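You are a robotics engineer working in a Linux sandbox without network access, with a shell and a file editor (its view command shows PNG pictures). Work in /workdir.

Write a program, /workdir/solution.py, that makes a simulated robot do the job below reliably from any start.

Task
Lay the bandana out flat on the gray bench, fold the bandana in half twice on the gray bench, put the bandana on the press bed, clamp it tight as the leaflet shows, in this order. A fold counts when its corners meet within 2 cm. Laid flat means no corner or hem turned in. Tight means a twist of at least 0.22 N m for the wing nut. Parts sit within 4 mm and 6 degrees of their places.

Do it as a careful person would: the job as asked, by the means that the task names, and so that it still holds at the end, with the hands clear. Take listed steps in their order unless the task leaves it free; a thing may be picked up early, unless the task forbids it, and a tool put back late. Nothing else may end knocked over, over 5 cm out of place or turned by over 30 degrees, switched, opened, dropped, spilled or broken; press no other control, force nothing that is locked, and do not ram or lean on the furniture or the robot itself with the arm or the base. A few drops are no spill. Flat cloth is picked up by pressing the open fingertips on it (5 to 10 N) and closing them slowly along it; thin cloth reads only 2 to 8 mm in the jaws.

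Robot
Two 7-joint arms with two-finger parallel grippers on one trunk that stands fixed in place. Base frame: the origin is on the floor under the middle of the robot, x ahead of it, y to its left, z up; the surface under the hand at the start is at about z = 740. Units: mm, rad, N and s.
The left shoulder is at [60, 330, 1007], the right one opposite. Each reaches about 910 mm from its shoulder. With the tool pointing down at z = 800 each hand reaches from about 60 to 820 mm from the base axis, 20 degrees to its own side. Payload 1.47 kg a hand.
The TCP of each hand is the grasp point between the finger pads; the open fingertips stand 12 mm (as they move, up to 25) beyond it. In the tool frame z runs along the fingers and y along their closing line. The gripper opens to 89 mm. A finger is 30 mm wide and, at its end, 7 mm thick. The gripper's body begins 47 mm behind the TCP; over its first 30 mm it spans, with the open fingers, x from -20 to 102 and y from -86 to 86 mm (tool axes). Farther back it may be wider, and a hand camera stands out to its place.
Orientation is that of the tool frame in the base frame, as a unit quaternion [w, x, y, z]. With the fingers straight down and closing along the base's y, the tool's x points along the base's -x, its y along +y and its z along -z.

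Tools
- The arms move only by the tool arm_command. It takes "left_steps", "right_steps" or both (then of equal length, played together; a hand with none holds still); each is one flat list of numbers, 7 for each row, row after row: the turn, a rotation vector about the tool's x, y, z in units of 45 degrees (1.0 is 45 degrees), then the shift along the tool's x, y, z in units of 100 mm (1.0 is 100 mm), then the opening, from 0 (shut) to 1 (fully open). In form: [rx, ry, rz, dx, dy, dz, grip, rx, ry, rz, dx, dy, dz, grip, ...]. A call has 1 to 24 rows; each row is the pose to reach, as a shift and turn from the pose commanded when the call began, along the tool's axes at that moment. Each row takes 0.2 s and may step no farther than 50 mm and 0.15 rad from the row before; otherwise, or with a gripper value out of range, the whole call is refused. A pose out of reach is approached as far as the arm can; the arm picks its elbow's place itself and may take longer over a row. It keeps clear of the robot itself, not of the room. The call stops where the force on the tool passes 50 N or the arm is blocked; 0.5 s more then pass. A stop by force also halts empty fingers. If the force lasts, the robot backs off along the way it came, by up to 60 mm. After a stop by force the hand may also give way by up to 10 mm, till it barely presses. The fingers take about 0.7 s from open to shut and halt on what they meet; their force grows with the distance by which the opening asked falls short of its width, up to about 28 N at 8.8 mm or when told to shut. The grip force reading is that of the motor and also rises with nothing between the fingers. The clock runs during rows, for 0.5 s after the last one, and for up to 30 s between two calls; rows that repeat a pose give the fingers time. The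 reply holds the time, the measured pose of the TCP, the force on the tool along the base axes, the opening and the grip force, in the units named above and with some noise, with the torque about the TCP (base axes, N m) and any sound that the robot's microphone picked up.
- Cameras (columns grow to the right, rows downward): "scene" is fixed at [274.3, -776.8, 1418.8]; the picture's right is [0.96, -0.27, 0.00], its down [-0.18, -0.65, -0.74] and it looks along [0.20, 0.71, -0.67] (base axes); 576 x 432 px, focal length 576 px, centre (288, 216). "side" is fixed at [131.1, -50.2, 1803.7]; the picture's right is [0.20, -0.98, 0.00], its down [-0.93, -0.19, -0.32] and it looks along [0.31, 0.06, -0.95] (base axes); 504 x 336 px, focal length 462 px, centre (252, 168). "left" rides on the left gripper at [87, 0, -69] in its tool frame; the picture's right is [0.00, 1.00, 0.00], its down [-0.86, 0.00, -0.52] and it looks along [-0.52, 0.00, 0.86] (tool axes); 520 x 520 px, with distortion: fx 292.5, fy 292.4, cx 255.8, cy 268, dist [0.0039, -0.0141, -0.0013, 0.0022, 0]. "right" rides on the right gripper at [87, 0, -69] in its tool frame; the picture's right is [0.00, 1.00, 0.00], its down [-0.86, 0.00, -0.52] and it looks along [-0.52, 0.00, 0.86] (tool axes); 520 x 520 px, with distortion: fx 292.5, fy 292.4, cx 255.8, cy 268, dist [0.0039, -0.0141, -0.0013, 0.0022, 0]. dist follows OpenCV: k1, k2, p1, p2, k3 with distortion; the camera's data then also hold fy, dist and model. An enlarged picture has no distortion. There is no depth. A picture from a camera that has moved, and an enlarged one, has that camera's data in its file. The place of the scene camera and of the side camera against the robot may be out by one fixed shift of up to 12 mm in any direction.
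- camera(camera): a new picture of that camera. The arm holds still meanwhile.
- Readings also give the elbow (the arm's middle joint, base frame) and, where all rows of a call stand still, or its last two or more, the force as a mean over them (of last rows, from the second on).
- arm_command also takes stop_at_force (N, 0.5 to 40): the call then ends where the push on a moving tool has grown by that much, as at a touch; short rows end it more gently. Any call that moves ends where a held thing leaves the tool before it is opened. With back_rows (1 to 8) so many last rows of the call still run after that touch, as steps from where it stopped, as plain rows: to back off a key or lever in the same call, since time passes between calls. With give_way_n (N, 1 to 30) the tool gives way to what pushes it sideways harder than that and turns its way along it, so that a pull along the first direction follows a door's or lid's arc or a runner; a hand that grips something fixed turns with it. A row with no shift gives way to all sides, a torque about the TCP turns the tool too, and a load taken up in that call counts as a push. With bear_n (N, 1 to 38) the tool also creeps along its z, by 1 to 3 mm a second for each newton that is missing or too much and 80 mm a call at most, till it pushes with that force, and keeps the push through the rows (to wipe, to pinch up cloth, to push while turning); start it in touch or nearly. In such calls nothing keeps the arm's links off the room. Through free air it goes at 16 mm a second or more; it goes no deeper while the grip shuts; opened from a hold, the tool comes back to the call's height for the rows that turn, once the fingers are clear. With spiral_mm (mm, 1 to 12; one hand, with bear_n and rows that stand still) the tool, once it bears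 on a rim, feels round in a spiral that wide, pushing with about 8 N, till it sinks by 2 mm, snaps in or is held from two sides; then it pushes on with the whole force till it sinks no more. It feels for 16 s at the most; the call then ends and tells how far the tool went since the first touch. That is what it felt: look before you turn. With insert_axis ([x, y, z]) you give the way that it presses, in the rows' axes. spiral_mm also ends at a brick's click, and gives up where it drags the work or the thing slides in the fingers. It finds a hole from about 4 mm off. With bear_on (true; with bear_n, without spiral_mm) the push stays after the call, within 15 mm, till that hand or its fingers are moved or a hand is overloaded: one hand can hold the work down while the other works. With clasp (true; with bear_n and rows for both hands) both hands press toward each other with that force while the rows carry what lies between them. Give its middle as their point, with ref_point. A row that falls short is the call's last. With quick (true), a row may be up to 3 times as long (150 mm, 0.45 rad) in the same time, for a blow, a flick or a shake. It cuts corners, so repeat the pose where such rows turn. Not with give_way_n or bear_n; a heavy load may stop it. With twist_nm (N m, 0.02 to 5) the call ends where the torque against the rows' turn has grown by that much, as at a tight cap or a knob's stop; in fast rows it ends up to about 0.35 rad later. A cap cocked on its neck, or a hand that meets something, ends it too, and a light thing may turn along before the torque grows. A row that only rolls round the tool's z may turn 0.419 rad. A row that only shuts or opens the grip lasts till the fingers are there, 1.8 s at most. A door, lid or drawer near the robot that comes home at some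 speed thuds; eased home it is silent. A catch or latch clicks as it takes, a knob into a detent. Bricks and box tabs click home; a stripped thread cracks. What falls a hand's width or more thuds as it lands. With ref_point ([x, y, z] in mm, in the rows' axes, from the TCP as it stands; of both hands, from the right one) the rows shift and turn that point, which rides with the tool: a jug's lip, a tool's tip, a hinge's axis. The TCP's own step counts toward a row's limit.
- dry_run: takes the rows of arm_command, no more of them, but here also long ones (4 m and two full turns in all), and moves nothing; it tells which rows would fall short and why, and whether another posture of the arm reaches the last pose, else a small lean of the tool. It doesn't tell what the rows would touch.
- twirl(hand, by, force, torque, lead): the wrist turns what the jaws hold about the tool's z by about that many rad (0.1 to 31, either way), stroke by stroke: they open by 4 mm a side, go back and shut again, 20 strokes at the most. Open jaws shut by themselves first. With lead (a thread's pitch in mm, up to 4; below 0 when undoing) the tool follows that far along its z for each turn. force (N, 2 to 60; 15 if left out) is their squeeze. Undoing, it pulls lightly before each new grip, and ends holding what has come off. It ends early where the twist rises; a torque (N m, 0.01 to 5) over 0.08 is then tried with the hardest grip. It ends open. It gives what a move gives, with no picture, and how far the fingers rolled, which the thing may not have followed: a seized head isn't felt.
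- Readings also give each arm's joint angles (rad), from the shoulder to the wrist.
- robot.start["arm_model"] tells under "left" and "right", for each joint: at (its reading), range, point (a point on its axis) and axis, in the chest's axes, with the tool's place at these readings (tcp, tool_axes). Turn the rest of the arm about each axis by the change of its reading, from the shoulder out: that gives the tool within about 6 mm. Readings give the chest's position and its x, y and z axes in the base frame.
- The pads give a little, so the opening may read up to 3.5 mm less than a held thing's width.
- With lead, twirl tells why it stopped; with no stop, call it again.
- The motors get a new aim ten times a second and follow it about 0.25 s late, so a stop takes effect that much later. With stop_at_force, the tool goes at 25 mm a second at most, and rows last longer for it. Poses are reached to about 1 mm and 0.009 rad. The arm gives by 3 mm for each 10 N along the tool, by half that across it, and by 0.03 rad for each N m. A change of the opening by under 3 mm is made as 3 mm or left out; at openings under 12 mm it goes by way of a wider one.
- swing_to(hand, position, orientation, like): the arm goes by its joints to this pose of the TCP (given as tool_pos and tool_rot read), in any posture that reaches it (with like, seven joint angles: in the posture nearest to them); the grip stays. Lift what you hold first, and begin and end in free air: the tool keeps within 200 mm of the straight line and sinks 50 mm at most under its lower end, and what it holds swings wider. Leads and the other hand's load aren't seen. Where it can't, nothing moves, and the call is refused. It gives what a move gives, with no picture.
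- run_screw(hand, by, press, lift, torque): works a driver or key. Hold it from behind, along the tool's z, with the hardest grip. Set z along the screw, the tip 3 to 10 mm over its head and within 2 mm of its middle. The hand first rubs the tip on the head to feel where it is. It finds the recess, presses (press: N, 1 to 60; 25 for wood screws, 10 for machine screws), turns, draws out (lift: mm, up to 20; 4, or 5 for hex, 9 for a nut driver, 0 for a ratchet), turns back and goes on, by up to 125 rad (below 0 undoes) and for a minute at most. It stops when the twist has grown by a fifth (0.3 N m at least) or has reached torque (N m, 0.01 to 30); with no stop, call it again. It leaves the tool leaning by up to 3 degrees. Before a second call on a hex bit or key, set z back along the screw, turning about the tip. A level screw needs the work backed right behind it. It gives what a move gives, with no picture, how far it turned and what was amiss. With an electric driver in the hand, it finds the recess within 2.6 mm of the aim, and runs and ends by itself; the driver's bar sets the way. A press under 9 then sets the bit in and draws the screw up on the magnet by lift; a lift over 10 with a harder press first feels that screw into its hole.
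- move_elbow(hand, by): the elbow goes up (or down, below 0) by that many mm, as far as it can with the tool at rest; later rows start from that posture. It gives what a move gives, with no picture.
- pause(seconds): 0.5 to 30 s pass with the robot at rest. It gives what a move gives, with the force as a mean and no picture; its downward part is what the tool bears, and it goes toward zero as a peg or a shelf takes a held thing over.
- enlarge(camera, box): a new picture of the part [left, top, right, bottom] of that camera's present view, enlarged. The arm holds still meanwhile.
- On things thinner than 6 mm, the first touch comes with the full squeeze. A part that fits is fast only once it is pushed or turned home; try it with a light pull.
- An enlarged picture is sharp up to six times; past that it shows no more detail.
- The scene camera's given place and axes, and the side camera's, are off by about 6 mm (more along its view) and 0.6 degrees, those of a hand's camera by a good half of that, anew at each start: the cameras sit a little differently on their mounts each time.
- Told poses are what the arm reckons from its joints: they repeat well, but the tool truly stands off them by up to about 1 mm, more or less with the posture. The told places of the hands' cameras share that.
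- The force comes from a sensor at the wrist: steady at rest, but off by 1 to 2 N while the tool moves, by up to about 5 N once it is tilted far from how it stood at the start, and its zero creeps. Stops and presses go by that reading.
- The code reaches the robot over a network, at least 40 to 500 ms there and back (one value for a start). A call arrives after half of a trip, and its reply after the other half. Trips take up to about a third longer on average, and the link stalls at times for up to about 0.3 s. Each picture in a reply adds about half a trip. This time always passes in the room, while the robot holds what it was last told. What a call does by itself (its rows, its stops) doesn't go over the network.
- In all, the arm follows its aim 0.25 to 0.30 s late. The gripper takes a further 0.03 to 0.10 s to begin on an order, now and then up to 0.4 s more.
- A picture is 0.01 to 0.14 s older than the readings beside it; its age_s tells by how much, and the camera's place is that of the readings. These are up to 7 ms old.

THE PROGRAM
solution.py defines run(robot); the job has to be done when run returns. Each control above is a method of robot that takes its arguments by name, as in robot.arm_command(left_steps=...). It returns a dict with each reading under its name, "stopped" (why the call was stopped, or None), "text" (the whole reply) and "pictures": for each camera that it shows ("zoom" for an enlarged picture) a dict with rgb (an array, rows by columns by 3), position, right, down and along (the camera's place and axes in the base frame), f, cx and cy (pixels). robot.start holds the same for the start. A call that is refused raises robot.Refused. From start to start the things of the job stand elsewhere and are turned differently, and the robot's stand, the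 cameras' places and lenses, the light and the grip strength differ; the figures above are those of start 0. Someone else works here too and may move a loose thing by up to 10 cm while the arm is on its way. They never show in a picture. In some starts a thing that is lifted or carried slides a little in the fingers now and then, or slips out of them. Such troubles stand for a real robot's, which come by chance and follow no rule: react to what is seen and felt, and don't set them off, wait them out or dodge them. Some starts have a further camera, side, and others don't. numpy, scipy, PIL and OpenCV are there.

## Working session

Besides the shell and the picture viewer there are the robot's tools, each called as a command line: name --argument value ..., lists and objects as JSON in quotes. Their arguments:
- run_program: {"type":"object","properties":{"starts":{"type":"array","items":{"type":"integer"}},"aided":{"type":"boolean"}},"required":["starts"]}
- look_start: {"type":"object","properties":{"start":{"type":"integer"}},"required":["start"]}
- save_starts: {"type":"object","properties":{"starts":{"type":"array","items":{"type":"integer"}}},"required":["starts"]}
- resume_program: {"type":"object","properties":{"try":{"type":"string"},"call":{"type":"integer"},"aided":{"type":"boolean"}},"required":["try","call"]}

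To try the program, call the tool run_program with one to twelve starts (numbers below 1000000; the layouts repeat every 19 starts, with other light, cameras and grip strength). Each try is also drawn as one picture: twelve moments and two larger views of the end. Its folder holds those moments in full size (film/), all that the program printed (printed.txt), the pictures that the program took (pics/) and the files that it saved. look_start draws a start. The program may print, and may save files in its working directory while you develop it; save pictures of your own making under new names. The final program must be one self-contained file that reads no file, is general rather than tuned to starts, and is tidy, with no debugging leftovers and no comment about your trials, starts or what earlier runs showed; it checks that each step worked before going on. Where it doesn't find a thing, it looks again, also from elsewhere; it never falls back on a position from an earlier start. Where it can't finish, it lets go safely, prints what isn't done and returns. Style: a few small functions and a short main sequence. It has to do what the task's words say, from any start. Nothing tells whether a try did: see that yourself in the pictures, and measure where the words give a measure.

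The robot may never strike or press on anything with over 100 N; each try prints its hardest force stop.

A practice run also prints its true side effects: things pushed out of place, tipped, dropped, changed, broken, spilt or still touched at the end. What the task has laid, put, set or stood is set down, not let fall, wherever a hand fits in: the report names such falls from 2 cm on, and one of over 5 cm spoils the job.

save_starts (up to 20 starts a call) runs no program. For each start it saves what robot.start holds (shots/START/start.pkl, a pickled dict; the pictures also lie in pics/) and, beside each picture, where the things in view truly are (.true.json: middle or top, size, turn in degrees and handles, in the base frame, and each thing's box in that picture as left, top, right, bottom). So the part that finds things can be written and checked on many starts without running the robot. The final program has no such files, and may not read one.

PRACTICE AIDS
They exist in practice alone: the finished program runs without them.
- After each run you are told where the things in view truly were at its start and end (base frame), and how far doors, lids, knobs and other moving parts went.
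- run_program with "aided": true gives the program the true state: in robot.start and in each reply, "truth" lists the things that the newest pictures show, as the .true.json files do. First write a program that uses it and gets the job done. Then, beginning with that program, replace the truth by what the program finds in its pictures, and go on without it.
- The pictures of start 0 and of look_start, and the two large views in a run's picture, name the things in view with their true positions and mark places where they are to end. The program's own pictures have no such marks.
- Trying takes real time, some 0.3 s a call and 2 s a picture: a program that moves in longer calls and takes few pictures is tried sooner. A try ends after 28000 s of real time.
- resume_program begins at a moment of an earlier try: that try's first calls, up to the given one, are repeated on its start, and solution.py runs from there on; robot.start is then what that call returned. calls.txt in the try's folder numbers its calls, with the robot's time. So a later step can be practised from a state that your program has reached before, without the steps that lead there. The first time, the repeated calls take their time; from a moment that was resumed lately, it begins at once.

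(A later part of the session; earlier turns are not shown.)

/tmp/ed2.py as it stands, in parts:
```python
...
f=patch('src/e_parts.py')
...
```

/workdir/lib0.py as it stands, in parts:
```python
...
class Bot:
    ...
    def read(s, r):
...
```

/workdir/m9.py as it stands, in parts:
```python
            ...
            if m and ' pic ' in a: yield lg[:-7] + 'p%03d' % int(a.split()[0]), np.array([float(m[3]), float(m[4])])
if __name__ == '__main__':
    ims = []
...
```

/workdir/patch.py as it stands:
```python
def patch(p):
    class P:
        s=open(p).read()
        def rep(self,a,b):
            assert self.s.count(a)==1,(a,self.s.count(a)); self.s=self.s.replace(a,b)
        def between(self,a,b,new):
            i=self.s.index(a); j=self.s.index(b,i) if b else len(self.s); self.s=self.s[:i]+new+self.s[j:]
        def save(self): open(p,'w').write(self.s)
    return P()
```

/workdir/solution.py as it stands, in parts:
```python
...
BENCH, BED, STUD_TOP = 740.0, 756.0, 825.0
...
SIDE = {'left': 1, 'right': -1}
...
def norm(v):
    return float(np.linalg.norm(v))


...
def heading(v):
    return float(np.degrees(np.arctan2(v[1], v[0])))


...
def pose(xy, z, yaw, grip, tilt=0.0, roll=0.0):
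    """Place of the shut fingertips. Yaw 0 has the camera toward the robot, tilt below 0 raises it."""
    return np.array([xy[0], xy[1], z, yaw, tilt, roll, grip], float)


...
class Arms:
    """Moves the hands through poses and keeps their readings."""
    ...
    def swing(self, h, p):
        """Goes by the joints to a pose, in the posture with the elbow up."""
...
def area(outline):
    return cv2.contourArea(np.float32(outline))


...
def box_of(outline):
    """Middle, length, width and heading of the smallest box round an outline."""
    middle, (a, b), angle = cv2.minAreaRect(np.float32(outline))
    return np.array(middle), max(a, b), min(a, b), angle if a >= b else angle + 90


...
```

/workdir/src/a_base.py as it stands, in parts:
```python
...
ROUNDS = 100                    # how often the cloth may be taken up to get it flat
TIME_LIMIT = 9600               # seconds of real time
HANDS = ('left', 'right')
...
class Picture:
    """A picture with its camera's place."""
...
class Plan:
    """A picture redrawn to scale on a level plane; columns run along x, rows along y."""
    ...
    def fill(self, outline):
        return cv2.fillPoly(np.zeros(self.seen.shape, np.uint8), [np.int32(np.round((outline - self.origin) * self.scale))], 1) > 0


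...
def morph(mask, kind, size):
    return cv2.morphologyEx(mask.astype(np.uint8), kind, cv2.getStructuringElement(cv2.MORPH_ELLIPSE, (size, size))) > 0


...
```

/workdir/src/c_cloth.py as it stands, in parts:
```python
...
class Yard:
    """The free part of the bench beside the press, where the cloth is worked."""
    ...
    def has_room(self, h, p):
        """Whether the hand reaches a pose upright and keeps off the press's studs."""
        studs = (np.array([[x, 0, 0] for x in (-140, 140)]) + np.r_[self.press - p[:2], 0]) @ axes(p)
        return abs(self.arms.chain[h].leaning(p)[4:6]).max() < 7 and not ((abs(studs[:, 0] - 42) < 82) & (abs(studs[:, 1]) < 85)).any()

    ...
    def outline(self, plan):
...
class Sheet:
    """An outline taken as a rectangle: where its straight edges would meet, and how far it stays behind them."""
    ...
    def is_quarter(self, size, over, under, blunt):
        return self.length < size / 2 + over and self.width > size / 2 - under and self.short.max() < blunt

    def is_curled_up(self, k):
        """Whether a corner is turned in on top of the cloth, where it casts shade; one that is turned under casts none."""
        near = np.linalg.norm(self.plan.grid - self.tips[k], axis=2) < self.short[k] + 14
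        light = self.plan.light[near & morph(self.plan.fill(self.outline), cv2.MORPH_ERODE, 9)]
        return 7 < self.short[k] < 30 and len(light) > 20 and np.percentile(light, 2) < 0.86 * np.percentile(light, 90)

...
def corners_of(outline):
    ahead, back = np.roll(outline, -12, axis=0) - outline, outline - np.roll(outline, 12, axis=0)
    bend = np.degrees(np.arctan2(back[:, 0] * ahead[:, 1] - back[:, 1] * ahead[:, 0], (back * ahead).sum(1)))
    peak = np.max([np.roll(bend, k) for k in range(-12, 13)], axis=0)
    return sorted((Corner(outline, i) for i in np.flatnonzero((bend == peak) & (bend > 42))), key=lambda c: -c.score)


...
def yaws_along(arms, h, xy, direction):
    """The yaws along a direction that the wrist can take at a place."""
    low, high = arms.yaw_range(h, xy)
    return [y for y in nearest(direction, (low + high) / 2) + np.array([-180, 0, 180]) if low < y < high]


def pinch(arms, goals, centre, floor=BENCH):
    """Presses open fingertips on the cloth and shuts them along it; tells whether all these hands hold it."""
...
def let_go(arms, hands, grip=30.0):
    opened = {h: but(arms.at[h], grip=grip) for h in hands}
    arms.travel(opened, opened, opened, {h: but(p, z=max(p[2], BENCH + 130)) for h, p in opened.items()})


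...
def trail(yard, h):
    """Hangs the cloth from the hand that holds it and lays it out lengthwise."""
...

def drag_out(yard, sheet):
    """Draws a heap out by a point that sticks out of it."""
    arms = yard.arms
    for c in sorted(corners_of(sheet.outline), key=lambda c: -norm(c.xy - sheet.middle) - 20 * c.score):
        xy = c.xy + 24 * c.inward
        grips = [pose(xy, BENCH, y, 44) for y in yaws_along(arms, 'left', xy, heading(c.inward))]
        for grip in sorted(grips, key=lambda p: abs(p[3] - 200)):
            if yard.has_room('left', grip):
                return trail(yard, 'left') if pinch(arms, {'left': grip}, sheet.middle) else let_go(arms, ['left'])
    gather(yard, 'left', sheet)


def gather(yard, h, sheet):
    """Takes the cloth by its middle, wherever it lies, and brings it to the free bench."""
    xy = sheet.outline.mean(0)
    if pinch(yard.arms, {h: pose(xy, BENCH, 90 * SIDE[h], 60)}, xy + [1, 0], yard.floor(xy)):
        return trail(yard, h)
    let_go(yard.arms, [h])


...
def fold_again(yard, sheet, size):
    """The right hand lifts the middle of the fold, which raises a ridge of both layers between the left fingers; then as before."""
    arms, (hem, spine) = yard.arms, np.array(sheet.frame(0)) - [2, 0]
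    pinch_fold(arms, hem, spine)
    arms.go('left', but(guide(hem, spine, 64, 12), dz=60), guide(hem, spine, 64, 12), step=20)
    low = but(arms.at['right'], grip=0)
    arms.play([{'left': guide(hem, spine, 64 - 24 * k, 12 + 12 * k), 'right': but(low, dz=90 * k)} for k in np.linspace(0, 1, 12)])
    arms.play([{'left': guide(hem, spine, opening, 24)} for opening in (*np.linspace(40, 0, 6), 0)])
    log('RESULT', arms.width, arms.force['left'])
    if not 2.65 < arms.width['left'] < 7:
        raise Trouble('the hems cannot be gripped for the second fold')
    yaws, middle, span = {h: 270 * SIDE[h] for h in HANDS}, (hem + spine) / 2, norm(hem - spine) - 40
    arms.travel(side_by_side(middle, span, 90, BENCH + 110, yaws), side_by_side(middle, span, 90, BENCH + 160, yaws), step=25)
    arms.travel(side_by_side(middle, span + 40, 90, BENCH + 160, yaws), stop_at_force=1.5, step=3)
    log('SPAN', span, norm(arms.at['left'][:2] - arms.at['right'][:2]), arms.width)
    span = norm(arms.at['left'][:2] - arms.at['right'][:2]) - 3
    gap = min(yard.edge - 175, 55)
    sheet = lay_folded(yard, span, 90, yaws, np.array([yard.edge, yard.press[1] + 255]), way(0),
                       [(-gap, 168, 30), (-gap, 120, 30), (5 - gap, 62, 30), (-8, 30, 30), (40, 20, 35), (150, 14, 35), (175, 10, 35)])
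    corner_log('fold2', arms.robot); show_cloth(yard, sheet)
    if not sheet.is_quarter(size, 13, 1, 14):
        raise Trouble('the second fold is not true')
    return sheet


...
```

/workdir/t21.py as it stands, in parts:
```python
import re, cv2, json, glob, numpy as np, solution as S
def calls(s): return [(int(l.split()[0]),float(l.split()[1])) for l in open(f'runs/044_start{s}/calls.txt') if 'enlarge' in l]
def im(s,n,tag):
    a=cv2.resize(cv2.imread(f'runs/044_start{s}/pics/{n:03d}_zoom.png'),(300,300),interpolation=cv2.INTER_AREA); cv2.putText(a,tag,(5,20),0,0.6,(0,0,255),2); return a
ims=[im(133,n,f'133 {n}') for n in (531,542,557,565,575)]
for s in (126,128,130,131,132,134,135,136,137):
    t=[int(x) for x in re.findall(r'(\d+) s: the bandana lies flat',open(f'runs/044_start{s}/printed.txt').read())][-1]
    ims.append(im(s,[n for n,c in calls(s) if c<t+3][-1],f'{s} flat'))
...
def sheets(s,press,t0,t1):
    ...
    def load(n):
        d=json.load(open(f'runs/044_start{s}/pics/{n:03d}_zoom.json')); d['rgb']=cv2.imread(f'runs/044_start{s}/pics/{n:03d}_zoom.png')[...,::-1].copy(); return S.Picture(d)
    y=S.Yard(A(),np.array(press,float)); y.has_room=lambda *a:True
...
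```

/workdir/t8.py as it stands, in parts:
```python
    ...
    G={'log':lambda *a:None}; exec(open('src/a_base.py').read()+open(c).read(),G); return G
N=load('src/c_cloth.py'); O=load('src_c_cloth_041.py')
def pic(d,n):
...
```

```bash
cd /workdir; sed -i 's/^TIME_LIMIT = 9600               #/TIME_LIMIT = 26500              #/' solution.py src/a_base.py; diff tidy_044.py solution.py; python3 - <<'EOF'
s=open('t21.py').read()
s=s.replace("def calls(s): return [(int(l.split()[0]),float(l.split()[1])) for l in open(f'runs/044_start{s}/calls.txt') if 'enlarge' in l]",
"""def calls(s):
    t=[float(l.split()[1]) for l in open(f'runs/044_start{s}/calls.txt') if 'enlarge' in l]; n=sorted(int(f.split('/')[-1].split('_')[0]) for f in glob.glob(f'runs/044_start{s}/pics/*_zoom.png'))
    if len(t)!=len(n): print('mismatch',s,len(t),len(n))
    return list(zip(n,t))""")
s=s.replace("for n in (531,542,557,565,575)]","for n in [n for n,t in calls(133) if t in (1643.2,1673.6,1725.6,1752.2,1779.3)]]")
open('t21.py','w').write(s)
EOF
timeout 50 python3 t21.py
```

```text
13c13
< TIME_LIMIT = 9600               # seconds of real time
---
> TIME_LIMIT = 26500              # seconds of real time
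133 48 88 0.17 box 190 146 sides [156 128 181 151] short [10 19  4 29] flaws [210 149  99 133] wave 16
133 592 1642 1.01 box 337 335 sides [332 330 331 326] short [6 2 0 5] flaws [ 5  1  5 10] wave 4
133 603 1673 0.51 box 342 171 sides [332 169 340 165] short [ 0 16  5  2] flaws [ 97 165  22  76] wave 5
133 619 1725 0.26 box 175 170 sides [165 160 174 173] short [2 1 2 6] flaws [123 165 123  79] wave 4
129 185 438 1.04 box 345 342 sides [336 329 337 338] short [9 0 8 7] flaws [ 5  2 14  3] wave 6
129 200 478 0.97 box 343 330 sides [340 318 308 308] short [ 6 10  0  1] flaws [ 6  8 13 34] wave 10
129 215 526 0.99 box 345 331 sides [342 314 312 308] short [6 9 1 0] flaws [ 3 11 14 32] wave 13
129 230 568 1.04 box 343 342 sides [341 322 326 337] short [4 8 1 5] flaws [ 0  3 13  2] wave 9
129 246 610 0.98 box 346 332 sides [343 335 322 331] short [6 5 8 3] flaws [ 1  4  5 16] wave 33
129 260 647 0.97 box 346 316 sides [342 314 337 294] short [1 3 0 2] flaws [ 3  9 11 37] wave 9
129 275 687 1.03 box 343 343 sides [344 336 317 335] short [3 3 5 1] flaws [ 3  4  3 17] wave 5
129 290 733 1.04 box 344 342 sides [334 341 337 322] short [2 1 2 2] flaws [10  2  3  0] wave 6
129 304 772 1.05 box 347 343 sides [342 324 337 342] short [3 3 0 2] flaws [ 4  2 11  3] wave 5
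129 319 816 0.98 box 351 316 sides [340 313 336 305] short [1 4 0 0] flaws [ 1  9 10 26] wave 5
129 334 861 0.98 box 351 322 sides [343 309 336 322] short [1 1 3 3] flaws [ 6 30  2  8] wave 3
129 348 900 1.00 box 348 325 sides [338 316 341 324] short [2 0 3 1] flaws [ 6 19  2  6] wave 3
129 363 946 0.99 box 347 323 sides [336 317 340 325] short [3 1 3 3] flaws [ 7 18  1  6] wave 5
129 377 990 0.99 box 347 326 sides [339 317 332 326] short [4 1 3 2] flaws [ 6 20  1  7] wave 4
129 391 1033 0.99 box 348 321 sides [340 320 340 303] short [1 1 1 0] flaws [ 2  7  8 29] wave 3
129 406 1080 0.98 box 349 323 sides [341 312 337 324] short [3 1 4 4] flaws [ 8 27  1  9] wave 4
129 420 1117 1.00 box 345 328 sides [335 317 338 328] short [3 0 3 2] flaws [ 6 17  1  4] wave 5
129 435 1163 1.00 box 346 327 sides [338 317 333 328] short [5 1 3 1] flaws [ 6 18  1  5] wave 4
129 448 1202 0.99 box 345 326 sides [337 317 334 327] short [6 1 5 2] flaws [ 7 19  2  6] wave 5
129 463 1242 1.00 box 349 320 sides [341 319 337 309] short [1 1 1 0] flaws [ 2  7  8 22] wave 4
129 478 1285 0.99 box 350 321 sides [342 314 340 322] short [2 2 2 4] flaws [ 8 23  2  9] wave 4
129 491 1331 1.00 box 346 325 sides [338 317 338 326] short [2 0 2 3] flaws [ 6 18  0  6] wave 4
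129 506 1374 0.99 box 346 328 sides [338 317 332 327] short [3 1 2 2] flaws [ 5 18  1  5] wave 5
129 519 1412 0.99 box 344 328 sides [336 318 333 326] short [3 1 2 1] flaws [ 5 17  1  5] wave 5
129 561 1542 0.91 box 352 306 sides [338 285 329 296] short [ 5 11  1  0] flaws [19 55  1 19] wave 5
129 576 1582 0.97 box 346 327 sides [346 320 339 318] short [ 4 11  4  4] flaws [ 0  9  9 19] wave 21
129 589 1621 0.94 box 352 314 sides [345 302 341 292] short [4 9 1 2] flaws [ 2 16 17 41] wave 5
129 602 1658 0.92 box 346 323 sides [348 316 339 281] short [6 9 5 0] flaws [ 2  9 11 53] wave 9
129 617 1699 0.98 box 342 328 sides [337 306 328 326] short [2 1 3 1] flaws [ 5 29  3  5] wave 6
129 631 1741 0.97 box 346 331 sides [345 327 338 299] short [5 3 4 0] flaws [ 3  6  6 35] wave 9
129 645 1785 0.91 box 347 324 sides [347 320 312 323] short [ 5  2  6 47] flaws [ 4  9 11 60] wave 45
129 658 1820 0.99 box 348 322 sides [342 318 335 301] short [1 1 1 3] flaws [ 3  7  9 28] wave 4
129 674 1867 0.99 box 344 327 sides [334 316 340 327] short [4 1 3 5] flaws [ 7 20  0  7] wave 6
129 687 1906 1.00 box 345 326 sides [335 319 341 325] short [1 2 3 1] flaws [ 6 16  2  5] wave 5
129 715 1992 1.00 box 344 325 sides [333 320 342 326] short [3 2 5 2] flaws [ 4  3 17  7] wave 6
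129 728 2034 0.97 box 347 317 sides [341 315 336 302] short [2 4 0 2] flaws [ 3  8 11 30] wave 4
129 744 2078 0.97 box 342 325 sides [336 312 336 323] short [3 2 1 4] flaws [ 8 23  0  8] wave 5
129 757 2120 1.00 box 345 324 sides [334 320 341 323] short [0 2 5 1] flaws [ 7 17  2  5] wave 4
129 770 2159 1.00 box 344 325 sides [336 319 341 325] short [2 2 4 1] flaws [ 6 18  2  5] wave 5
129 785 2200 1.01 box 345 327 sides [337 318 341 328] short [3 2 3 1] flaws [ 5 17  2  5] wave 5
129 798 2251 0.98 box 347 318 sides [340 318 337 306] short [2 3 1 1] flaws [ 1  8  9 27] wave 4
129 814 2296 0.97 box 340 325 sides [332 316 338 324] short [3 4 4 5] flaws [ 9 22  1  8] wave 8
129 827 2339 1.00 box 345 325 sides [337 318 340 323] short [1 2 4 1] flaws [ 6 18  2  6] wave 4
129 840 2382 1.00 box 344 325 sides [334 320 342 325] short [2 3 4 2] flaws [ 7 16  2  6] wave 5
129 855 2428 1.00 box 345 326 sides [335 319 341 326] short [1 2 3 1] flaws [ 6 17  2  5] wave 5
129 868 2470 1.00 box 348 325 sides [340 327 341 308] short [0 3 3 2] flaws [ 1  5  5 27] wave 4
129 919 2616 0.99 box 348 334 sides [344 327 292 310] short [1 5 1 2] flaws [11  5 38 16] wave 17
129 933 2658 0.93 box 344 341 sides [336 343 308 331] short [ 2  4 12 54] flaws [ 4  3  3 64] wave 52
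129 947 2698 0.88 box 341 298 sides [310 286 341 293] short [8 1 1 3] flaws [43 30 21  9] wave 7
129 960 2738 0.92 box 342 310 sides [334 288 326 310] short [2 2 0 3] flaws [11  5 39 16] wave 5
129 973 2779 0.95 box 345 329 sides [347 311 289 323] short [3 4 6 2] flaws [ 9 10 44 16] wave 10
129 989 2824 0.94 box 340 338 sides [335 339 319 281] short [ 3  3 10  5] flaws [13  6 12 49] wave 16
```

View /workdir/v/a.png

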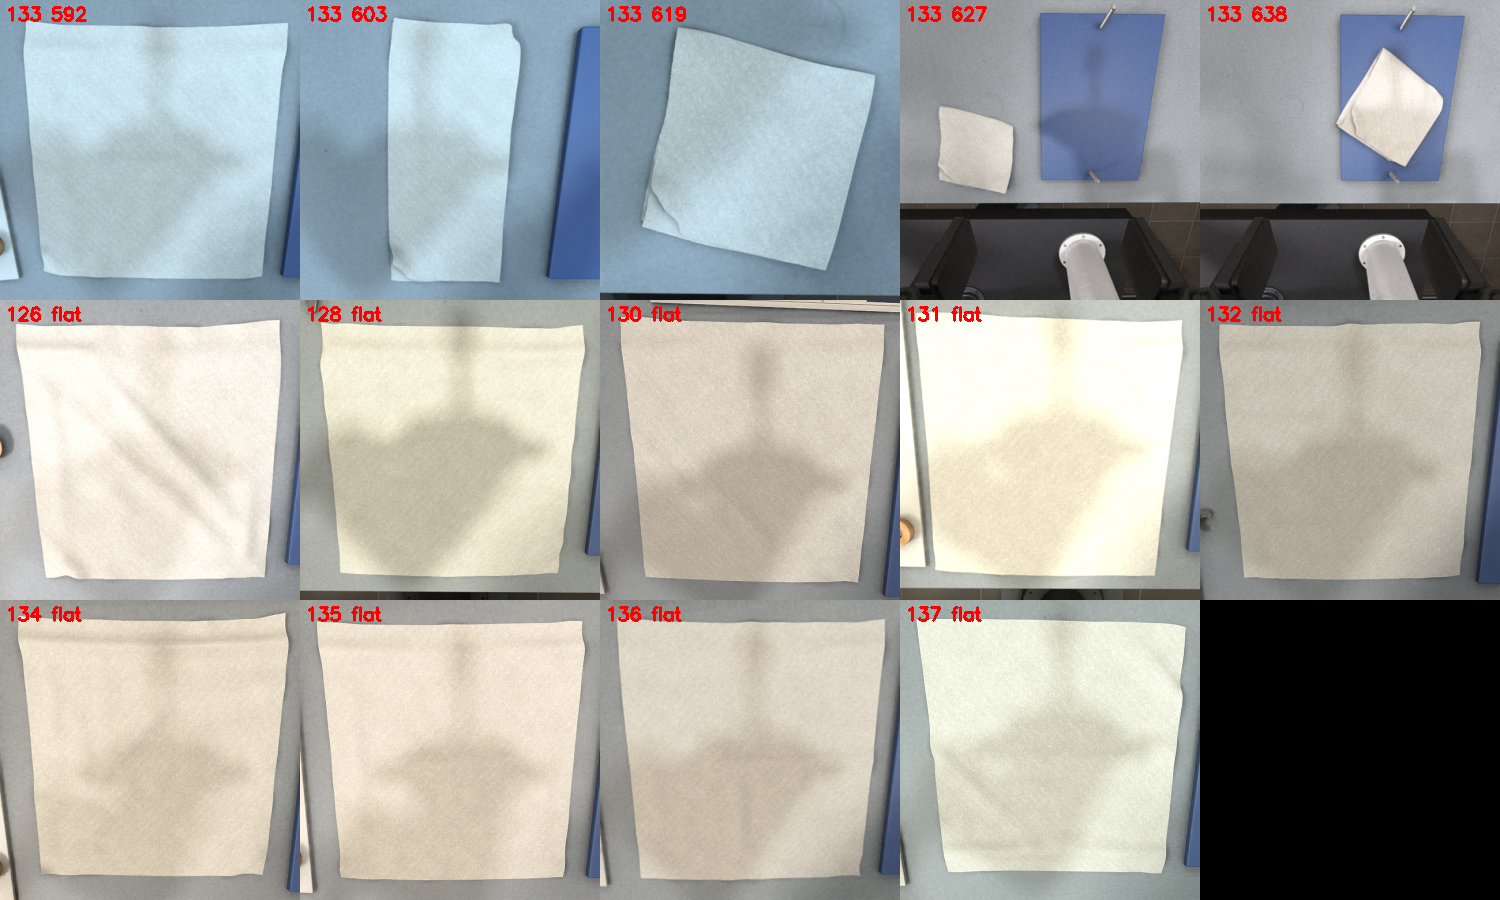

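```bash
cd /workdir; cat > t22.py <<'EOF'
import re, cv2, json, glob, numpy as np, solution as S
from multiprocessing import Pool
PR={126:(533,-185),127:(533,-285),128:(483,-335),129:(483,-285),130:(433,-235),131:(533,-285),132:(433,-285),133:(433,-335),134:(433,-235),135:(483,-185),136:(483,-285),137:(433,-235)}
def calls(s):
    t=[float(l.split()[1]) for l in open(f'runs/044_start{s}/calls.txt') if 'enlarge' in l]; n=sorted(int(f.split('/')[-1].split('_')[0]) for f in glob.glob(f'runs/044_start{s}/pics/*_zoom.png'))
    return list(zip(n,t))
def one(s):
    cv2.setNumThreads(1)
    c=calls(s); ns={n for n,_ in c}; seq=[]; out=[]; ims=[]
    T=[int(x) for x in re.findall(r'(\d+) s: the bandana is folded twice',open(f'runs/044_start{s}/printed.txt').read())]
    class A:
        def close_up(self,*a): return load(self.n)
    def load(n):
        d=json.load(open(f'runs/044_start{s}/pics/{n:03d}_zoom.json')); d['rgb']=cv2.imread(f'runs/044_start{s}/pics/{n:03d}_zoom.png')[...,::-1].copy(); return S.Picture(d)
    y=S.Yard(A(),np.array(PR[s],float)); y.has_room=lambda *a:True
    for n,t in c:
        if n+1 in ns and 65<t<(T[-1]+2 if T else 900) and load(n).place[2]>1200:
            q=any(abs(t-x)<3 for x in T)
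            if not (q or y.taken is None or s in (127,133,134,135) or s==129 and n+1 in (290,304,348)): continue
            y.arms.n=n+1
            try: h=y.outline(S.Plan(load(n),y.middle,320))
            except Exception as e: continue
            seq.append('%d'%(100*h.share)+('/%d'%h.flaws.max() if h.share>0.9 else ''))
            if q or s==129 and t>400:
                p=h.plan; ratio=p.light/cv2.morphologyEx(p.light,cv2.MORPH_CLOSE,np.ones((11,11),np.uint8)).clip(1)
                out.append((s,n+1,[(round(float(ratio[i].min()),2),int((ratio[i]<0.92).sum())) for k in (15,21,27) for i in [S.morph(p.fill(h.outline),cv2.MORPH_ERODE,k)]]))
                a=cv2.resize(load(n+1).rgb[...,::-1],(300,300),interpolation=cv2.INTER_AREA); cv2.putText(a,f'{s} {n+1}',(5,20),0,0.6,(0,0,255),2); ims.append(a)
    return s,seq,out,ims
if __name__=='__main__':
    ims=[]
    for s,seq,out,im in Pool(6).map(one,list(PR),1):
        if len(seq)>8: print(s,' '.join(seq))
        for o in out: print(*o)
        ims+=im
    while len(ims)%5: ims.append(0*ims[0])
    cv2.imwrite('v/a.png',np.vstack([np.hstack(ims[i:i+5]) for i in range(0,len(ims),5)]))
EOF
OMP_NUM_THREADS=1 timeout 70 python3 t22.py
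```

```text
126 160 [(0.94, 0), (0.94, 0), (0.94, 0)]
127 17 32 31 70 78 79 75 100/30 37 75 80 96/58 97/56 92/72 84 100/33 100/29 100/35 102/9 100/10 101/8 51 25 31 43 43 44 45 46 46 46 46 46 46 46 46 46 46 46 46 46 46 46 47 47 47 47 47 47 47 47 47 47 48 48 48 48 48 26 16 24 38 86 99/32 99/27 99/28 100/15 51 25
127 357 [(0.95, 0), (0.95, 0), (0.95, 0)]
127 1101 [(0.95, 0), (0.95, 0), (0.95, 0)]
128 123 [(0.95, 0), (0.95, 0), (0.95, 0)]
129 290 [(0.95, 0), (0.95, 0), (0.95, 0)]
129 304 [(0.95, 0), (0.95, 0), (0.95, 0)]
130 144 [(0.95, 0), (0.95, 0), (0.95, 0)]
131 192 [(0.95, 0), (0.95, 0), (0.95, 0)]
132 145 [(0.95, 0), (0.95, 0), (0.95, 0)]
133 17 42 95/29 98/14 95/33 32 30 89 97/35 98/24 98/24 99/21 100/7 51 32 46 87 89 87 88 87 95/42 97/41 101/9 52 34 58 76 97/33 46 88 101/25 101/15 101/16 100/10 51 25
133 619 [(0.78, 143), (0.78, 115), (0.78, 76)]
134 17 27 39 58 102/15 100/21 95/27 85 37 56 35 41 86 102/27 103/16 103/6 100/33 99/17 101/20 102/16 104/9 96/29 99/51 104/29 102/7 52 26
134 462 [(0.92, 0), (0.94, 0), (0.95, 0)]
135 16 32 57 93/40 93/24 96/22 100/14 97/30 99/19 95/25 100/10 50 31 97/17 98/12 91/36 89 96/30 97/29 36 65 77 96/30 96/20 90/49 94/27 92/21 93/23 95/26 100/7 50 25
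135 510 [(0.95, 0), (0.95, 0), (0.95, 0)]
136 162 [(0.95, 0), (0.95, 0), (0.95, 0)]
137 125 [(0.89, 120), (0.89, 107), (0.89, 96)]
```

View /workdir/v/a.png

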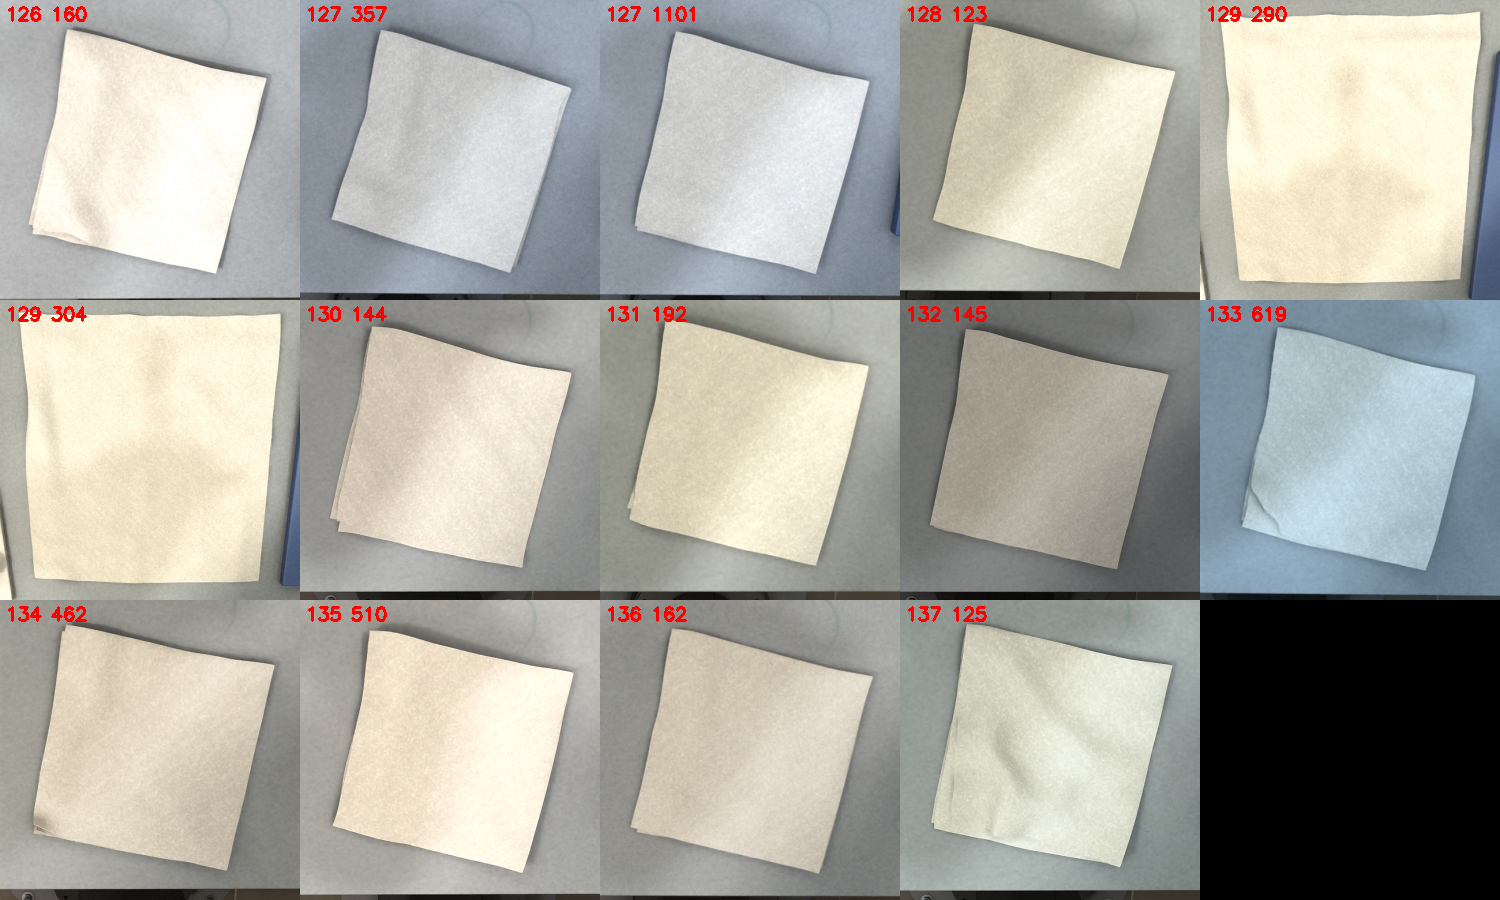

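```bash
cd /workdir; awk '$2>1500 && $2<1700 {printf "%s:%s ", $2, substr($4,1,3)}' runs/044_start127/calls.txt; echo; cat > t23.py <<'EOF'
from t22 import *
s=127; c=calls(s); ns={n for n,_ in c}
def load(n):
    d=json.load(open(f'runs/044_start{s}/pics/{n:03d}_zoom.json')); d['rgb']=cv2.imread(f'runs/044_start{s}/pics/{n:03d}_zoom.png')[...,::-1].copy(); return S.Picture(d)
L=[(n,t) for n,t in c if n+1 in ns and 1050<t<2700]
sel=L[:6]+L[12:16]+L[-7:-2]
ims=[]
for n,t in sel:
    a=np.ascontiguousarray(np.uint8(S.Plan(load(n),(510,25),300,scale=0.5).rgb.clip(0,255))[...,::-1]); cv2.putText(a,f'{t:.0f}',(5,20),0,0.6,(0,0,255),2); ims.append(a)
cv2.imwrite('v/a.png',np.vstack([np.hstack(ims[i:i+5]) for i in range(0,15,5)]))
print([round(t) for n,t in L])
EOF
python3 t23.py
```

```text
1501.1:arm 1502.8:arm 1505.4:arm 1508.1:arm 1508.6:enl 1509.2:enl 1514.8:arm 1516.2:arm 1519.8:arm 1521.5:arm 1523.5:arm 1526.0:arm 1527.8:arm 1529.8:arm 1532.5:arm 1534.3:arm 1536.3:arm 1539.8:arm 1541.5:arm 1544.0:arm 1548.6:arm 1549.0:enl 1549.6:enl 1555.4:arm 1556.9:arm 1560.0:arm 1561.7:arm 1563.7:arm 1566.6:arm 1568.3:arm 1570.4:arm 1573.7:arm 1575.5:arm 1577.5:arm 1581.0:arm 1582.7:arm 1585.6:arm 1590.5:arm 1590.8:enl 1591.5:enl 1597.5:arm 1599.0:arm 1602.1:arm 1603.8:arm 1605.8:arm 1608.5:arm 1610.3:arm 1612.3:arm 1615.9:arm 1617.7:arm 1619.6:arm 1622.3:arm 1624.1:arm 1627.0:arm 1632.0:arm 1632.4:enl 1633.0:enl 1637.0:arm 1638.7:arm 1642.2:arm 1643.9:arm 1646.0:arm 1649.1:arm 1650.9:arm 1653.1:arm 1656.6:arm 1658.3:arm 1660.5:arm 1664.0:arm 1665.8:arm 1668.3:arm 1671.0:arm 1671.4:enl 1672.1:enl 1678.0:arm 1679.4:arm 1682.7:arm 1684.5:arm 1686.4:arm 1690.0:arm 1691.7:arm 1693.7:arm 1696.4:arm 1698.2:arm 
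[1082, 1127, 1169, 1211, 1259, 1303, 1340, 1382, 1425, 1468, 1509, 1549, 1591, 1632, 1671, 1714, 1757, 1801, 1840, 1888, 1936, 1978, 2018, 2066, 2114, 2163, 2203, 2250, 2296, 2344, 2383, 2438, 2482, 2526, 2553, 2593, 2621, 2665]
```

View /workdir/v/a.png

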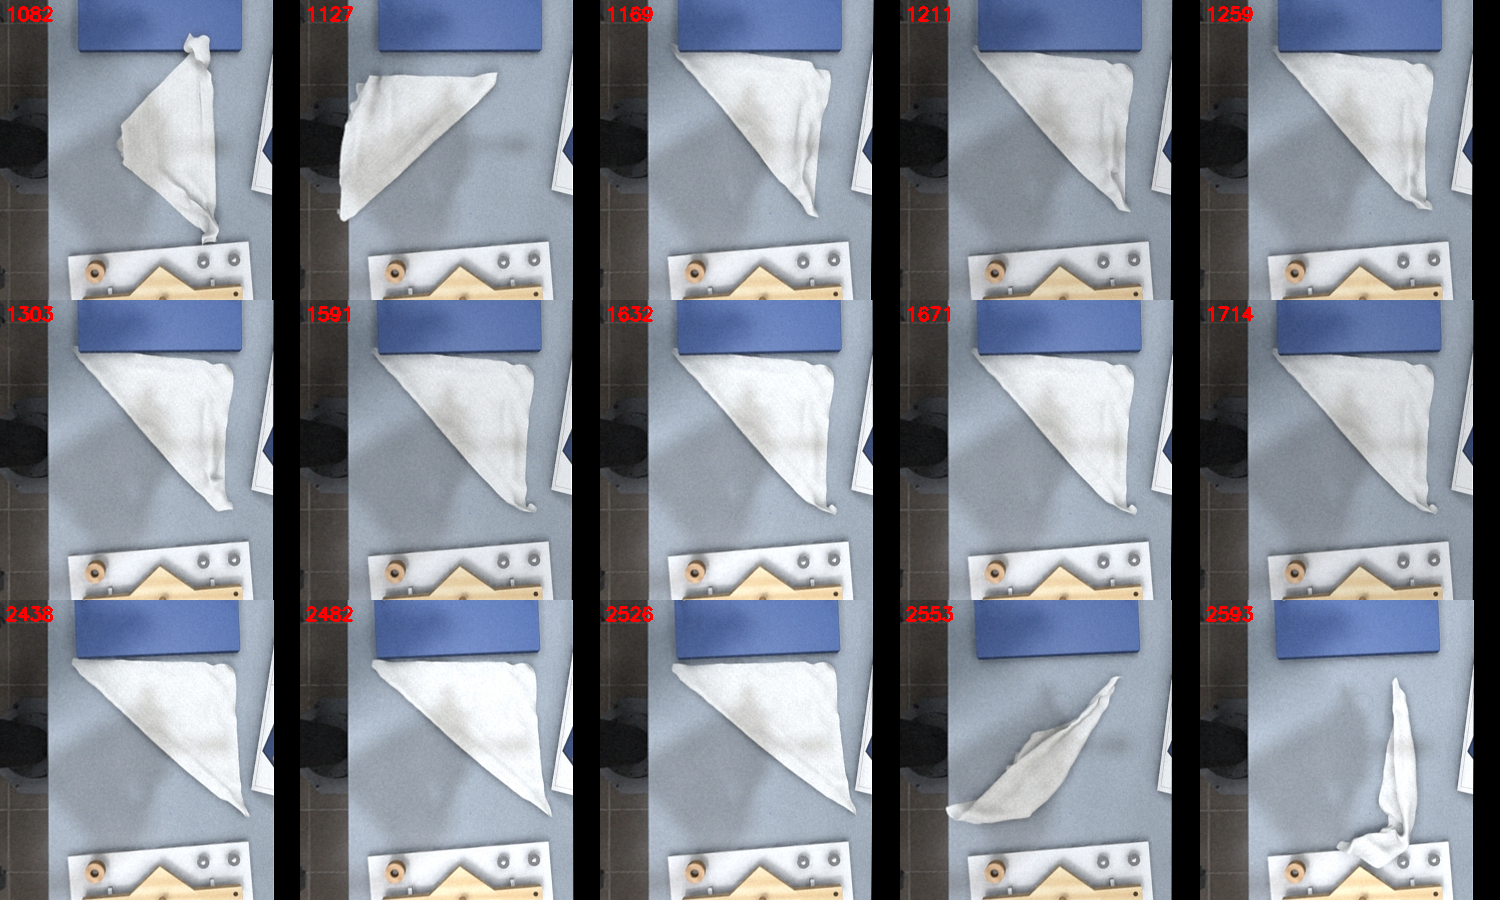

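```bash
cd /workdir; python3 - <<'EOF'
from patch import patch
f=patch('src/c_cloth.py')
f.between("def drag_out(", "def gather(", '''def drag_out(yard, sheet):
    """Draws a heap out by a point that sticks out of it; failing that, by its middle."""
    arms, grips = yard.arms, []
    for c in sorted(corners_of(sheet.outline), key=lambda c: -norm(c.xy - sheet.middle) - 20 * c.score):
        xy = c.xy + 24 * c.inward
        grips += [pose(xy, BENCH, y, 44) for y in sorted(yaws_along(arms, 'left', xy, heading(c.inward)), key=lambda y: abs(y - 200))]
    grip = next((p for p in grips if yard.has_room('left', p)), None)
    if grip is not None:
        if pinch(arms, {'left': grip}, sheet.middle):
            return trail(yard, 'left')
        let_go(arms, ['left'])
    gather(yard, 'left', sheet)


''')
f.rep('''    def is_curled_up(self, k):''','''    def is_creased(self):
        """Whether a sharp line of shade runs inside the outline, as where the top layer's corner is turned in."""
        level = cv2.morphologyEx(self.plan.light, cv2.MORPH_CLOSE, np.ones((11, 11), np.uint8))
        return (self.plan.light < 0.84 * level)[morph(self.plan.fill(self.outline), cv2.MORPH_ERODE, 25)].sum() > 3

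    def is_curled_up(self, k):''')
f.rep("if not sheet.is_quarter(size, 13, 1, 14):", "if not sheet.is_quarter(size, 13, 1, 14) or sheet.is_creased():")
f.save()
EOF
python3 tidy.py; diff tidy_044.py solution.py | grep -c '^[<>]'; grep -n "^TIME_LIMIT" solution.py
sed -e 's/out.append((s,n+1,.*$/out.append((s,n+1,bool(h.is_creased())))/' -e 's/ or s in (127,133,134,135) or s==129 and n+1 in (290,304,348)//' t22.py > t24.py; OMP_NUM_THREADS=1 timeout 40 python3 t24.py | tr '\n' ';'; echo
cat > t25.py <<'EOF'
import glob, pickle, cv2, numpy as np, solution as S, os
for f in sorted(glob.glob('runs/04[023]_start*/c*.pkl')):
    o,t=pickle.load(open(f,'rb'))
    if 0.235<S.area(o)/330**2<0.29 and S.box_of(o)[1]<182:
        p=f.replace('/c','/p'); d,_,kw,_=pickle.load(open(p,'rb'))
        if kw['camera']!='left': continue
        d['rgb']=cv2.imread(p[:-3]+'png')[...,::-1].copy(); h=S.Sheet(o,S.Plan(S.Picture(d),o.mean(0),150))
        if h.is_quarter(333,13,1,14):
            c=np.array(t[0]['own_corners']) if t else None
            print(f[5:17],bool(h.is_creased()),None if c is None else int(np.linalg.norm(c[:,None]-c[None],axis=2).max()),end='; ')
EOF
timeout 30 python3 t25.py; echo; timeout 40 python3 t5.py 2>&1 | tail -17 | tr '\n' ';'
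```

```text
undefined set()
unused defs []
unused attrs set()
unused globals set()
1508 lines; longest 148
23
13:TIME_LIMIT = 26500              # seconds of real time
126 160 False;127 357 False;127 1101 False;128 123 False;130 144 False;131 192 False;132 145 False;133 619 True;134 462 False;135 510 False;136 162 False;137 125 False;
040_start59/ False 10; 040_start60/ False 15; 040_start62/ False 8; 040_start64/ False 7; 040_start65/ False 8; 040_start67/ False 12; 040_start68/ False 12; 040_start69/ False 12; 040_start71/ False 9; 040_start73/ False 10; 040_start75/ False 9; 042_start100 True None; 042_start101 False None; 042_start101 False None; 042_start102 False None; 042_start104 False None; 042_start105 False None; 042_start106 False None; 042_start107 True None; 042_start108 False None; 042_start109 False None; 042_start110 False None; 042_start111 False None; 043_start115 False 8; 
0 f2 trouble the second fold is not true;0 down ok;0 bed ok;736 s: the bandana lies flat;0 all trouble the first fold is not true;1 flat ok;1 f2 trouble the second fold is not true;1 down ok;1 bed ok;698 s: the bandana lies flat;1 all trouble the first fold is not true;2 flat ok;2 f2 trouble the second fold is not true;2 down ok;2 bed ok;498 s: the bandana lies flat;2 all trouble the first fold is not true;
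```

View /workdir/runs/044_start134/film.png

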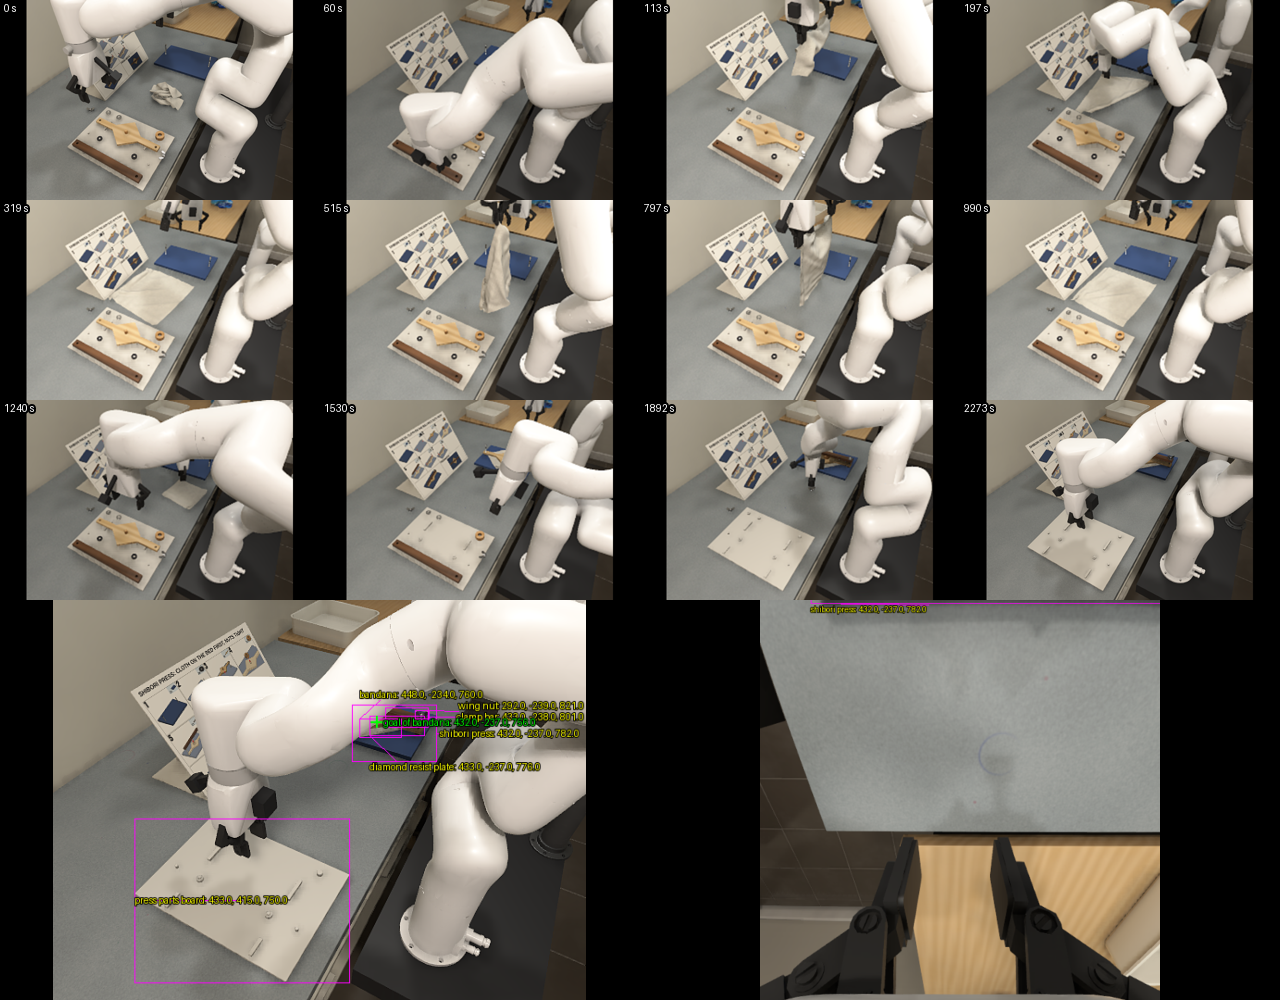

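```bash
cd /workdir; cat > t26.py <<'EOF'
import glob, pickle, cv2, numpy as np, solution as S, fake
ims=[]
for f in sorted(glob.glob('runs/042_start10[07]/c*.pkl')):
    o,t=pickle.load(open(f,'rb')); p=f.replace('/c','/p'); d,_,kw,_=pickle.load(open(p,'rb'))
    if 0.235<S.area(o)/330**2<0.29 and S.box_of(o)[1]<182 and kw['camera']=='left': ims.append(cv2.resize(cv2.imread(p[:-3]+'png'),(400,400)))
cv2.imwrite('v/a.png',np.hstack(ims))
d['rgb']=cv2.imread(p[:-3]+'png'); PL=S.Plan(S.Picture(d),(430,-25),320)
outs=[pickle.load(open(f,'rb'))[0] for f in sorted(glob.glob('runs/042_start10[07]/c*.pkl'))[:6]]
for fails in (0,4,99):
    class F(fake.Fake):
        n=0
        def arm_command(s,**kw):
            r=super().arm_command(**kw); r['stopped']=None; s.n+='bear_n' in kw
            if r['left_width']<0.1 and s.n>fails: s.r['left_width']=r['left_width']=3.0
            return r
    for o in outs:
        rob=F(0); arms=S.Arms(rob)
        for h in S.HANDS: arms.swing(h,S.pose((420,300*S.SIDE[h]),1050,180*S.SIDE[h],89))
        yard=S.Yard(arms,np.array([433.,-335])); S.drag_out(yard,S.Sheet(o-o.mean(0)+[450,-25],PL)); print(fails,rob.n,end='; ')
EOF
timeout 40 python3 t26.py; echo; diff tidy_044.py solution.py; grep -n "open(\|imread\|pickle\|log(" solution.py | grep -v "np.log("
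```

```text
0 1; 0 1; 0 1; 0 1; 0 1; 0 1; 4 5; 4 5; 4 5; 4 5; 4 5; 4 5; 99 8; 99 8; 99 8; 99 8; 99 8; 99 8; 
13c13
< TIME_LIMIT = 9600               # seconds of real time
---
> TIME_LIMIT = 26500              # seconds of real time
526a527,531
>     def is_creased(self):
>         """Whether a sharp line of shade runs inside the outline, as where the top layer's corner is turned in."""
>         level = cv2.morphologyEx(self.plan.light, cv2.MORPH_CLOSE, np.ones((11, 11), np.uint8))
>         return (self.plan.light < 0.84 * level)[morph(self.plan.fill(self.outline), cv2.MORPH_ERODE, 25)].sum() > 3
> 
614,615c619,620
<     """Draws a heap out by a point that sticks out of it."""
<     arms = yard.arms
---
>     """Draws a heap out by a point that sticks out of it; failing that, by its middle."""
>     arms, grips = yard.arms, []
618,621c623,628
<         grips = [pose(xy, BENCH, y, 44) for y in yaws_along(arms, 'left', xy, heading(c.inward))]
<         for grip in sorted(grips, key=lambda p: abs(p[3] - 200)):
<             if yard.has_room('left', grip):
<                 return trail(yard, 'left') if pinch(arms, {'left': grip}, sheet.middle) else let_go(arms, ['left'])
---
>         grips += [pose(xy, BENCH, y, 44) for y in sorted(yaws_along(arms, 'left', xy, heading(c.inward)), key=lambda y: abs(y - 200))]
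>     grip = next((p for p in grips if yard.has_room('left', p)), None)
>     if grip is not None:
>         if pinch(arms, {'left': grip}, sheet.middle):
>             return trail(yard, 'left')
>         let_go(arms, ['left'])
878c885
<     if not sheet.is_quarter(size, 13, 1, 14):
---
>     if not sheet.is_quarter(size, 13, 1, 14) or sheet.is_creased():
```

View /workdir/v/a.png

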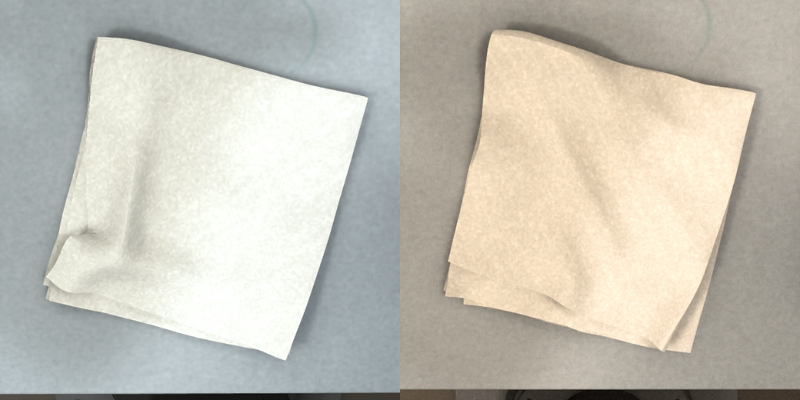

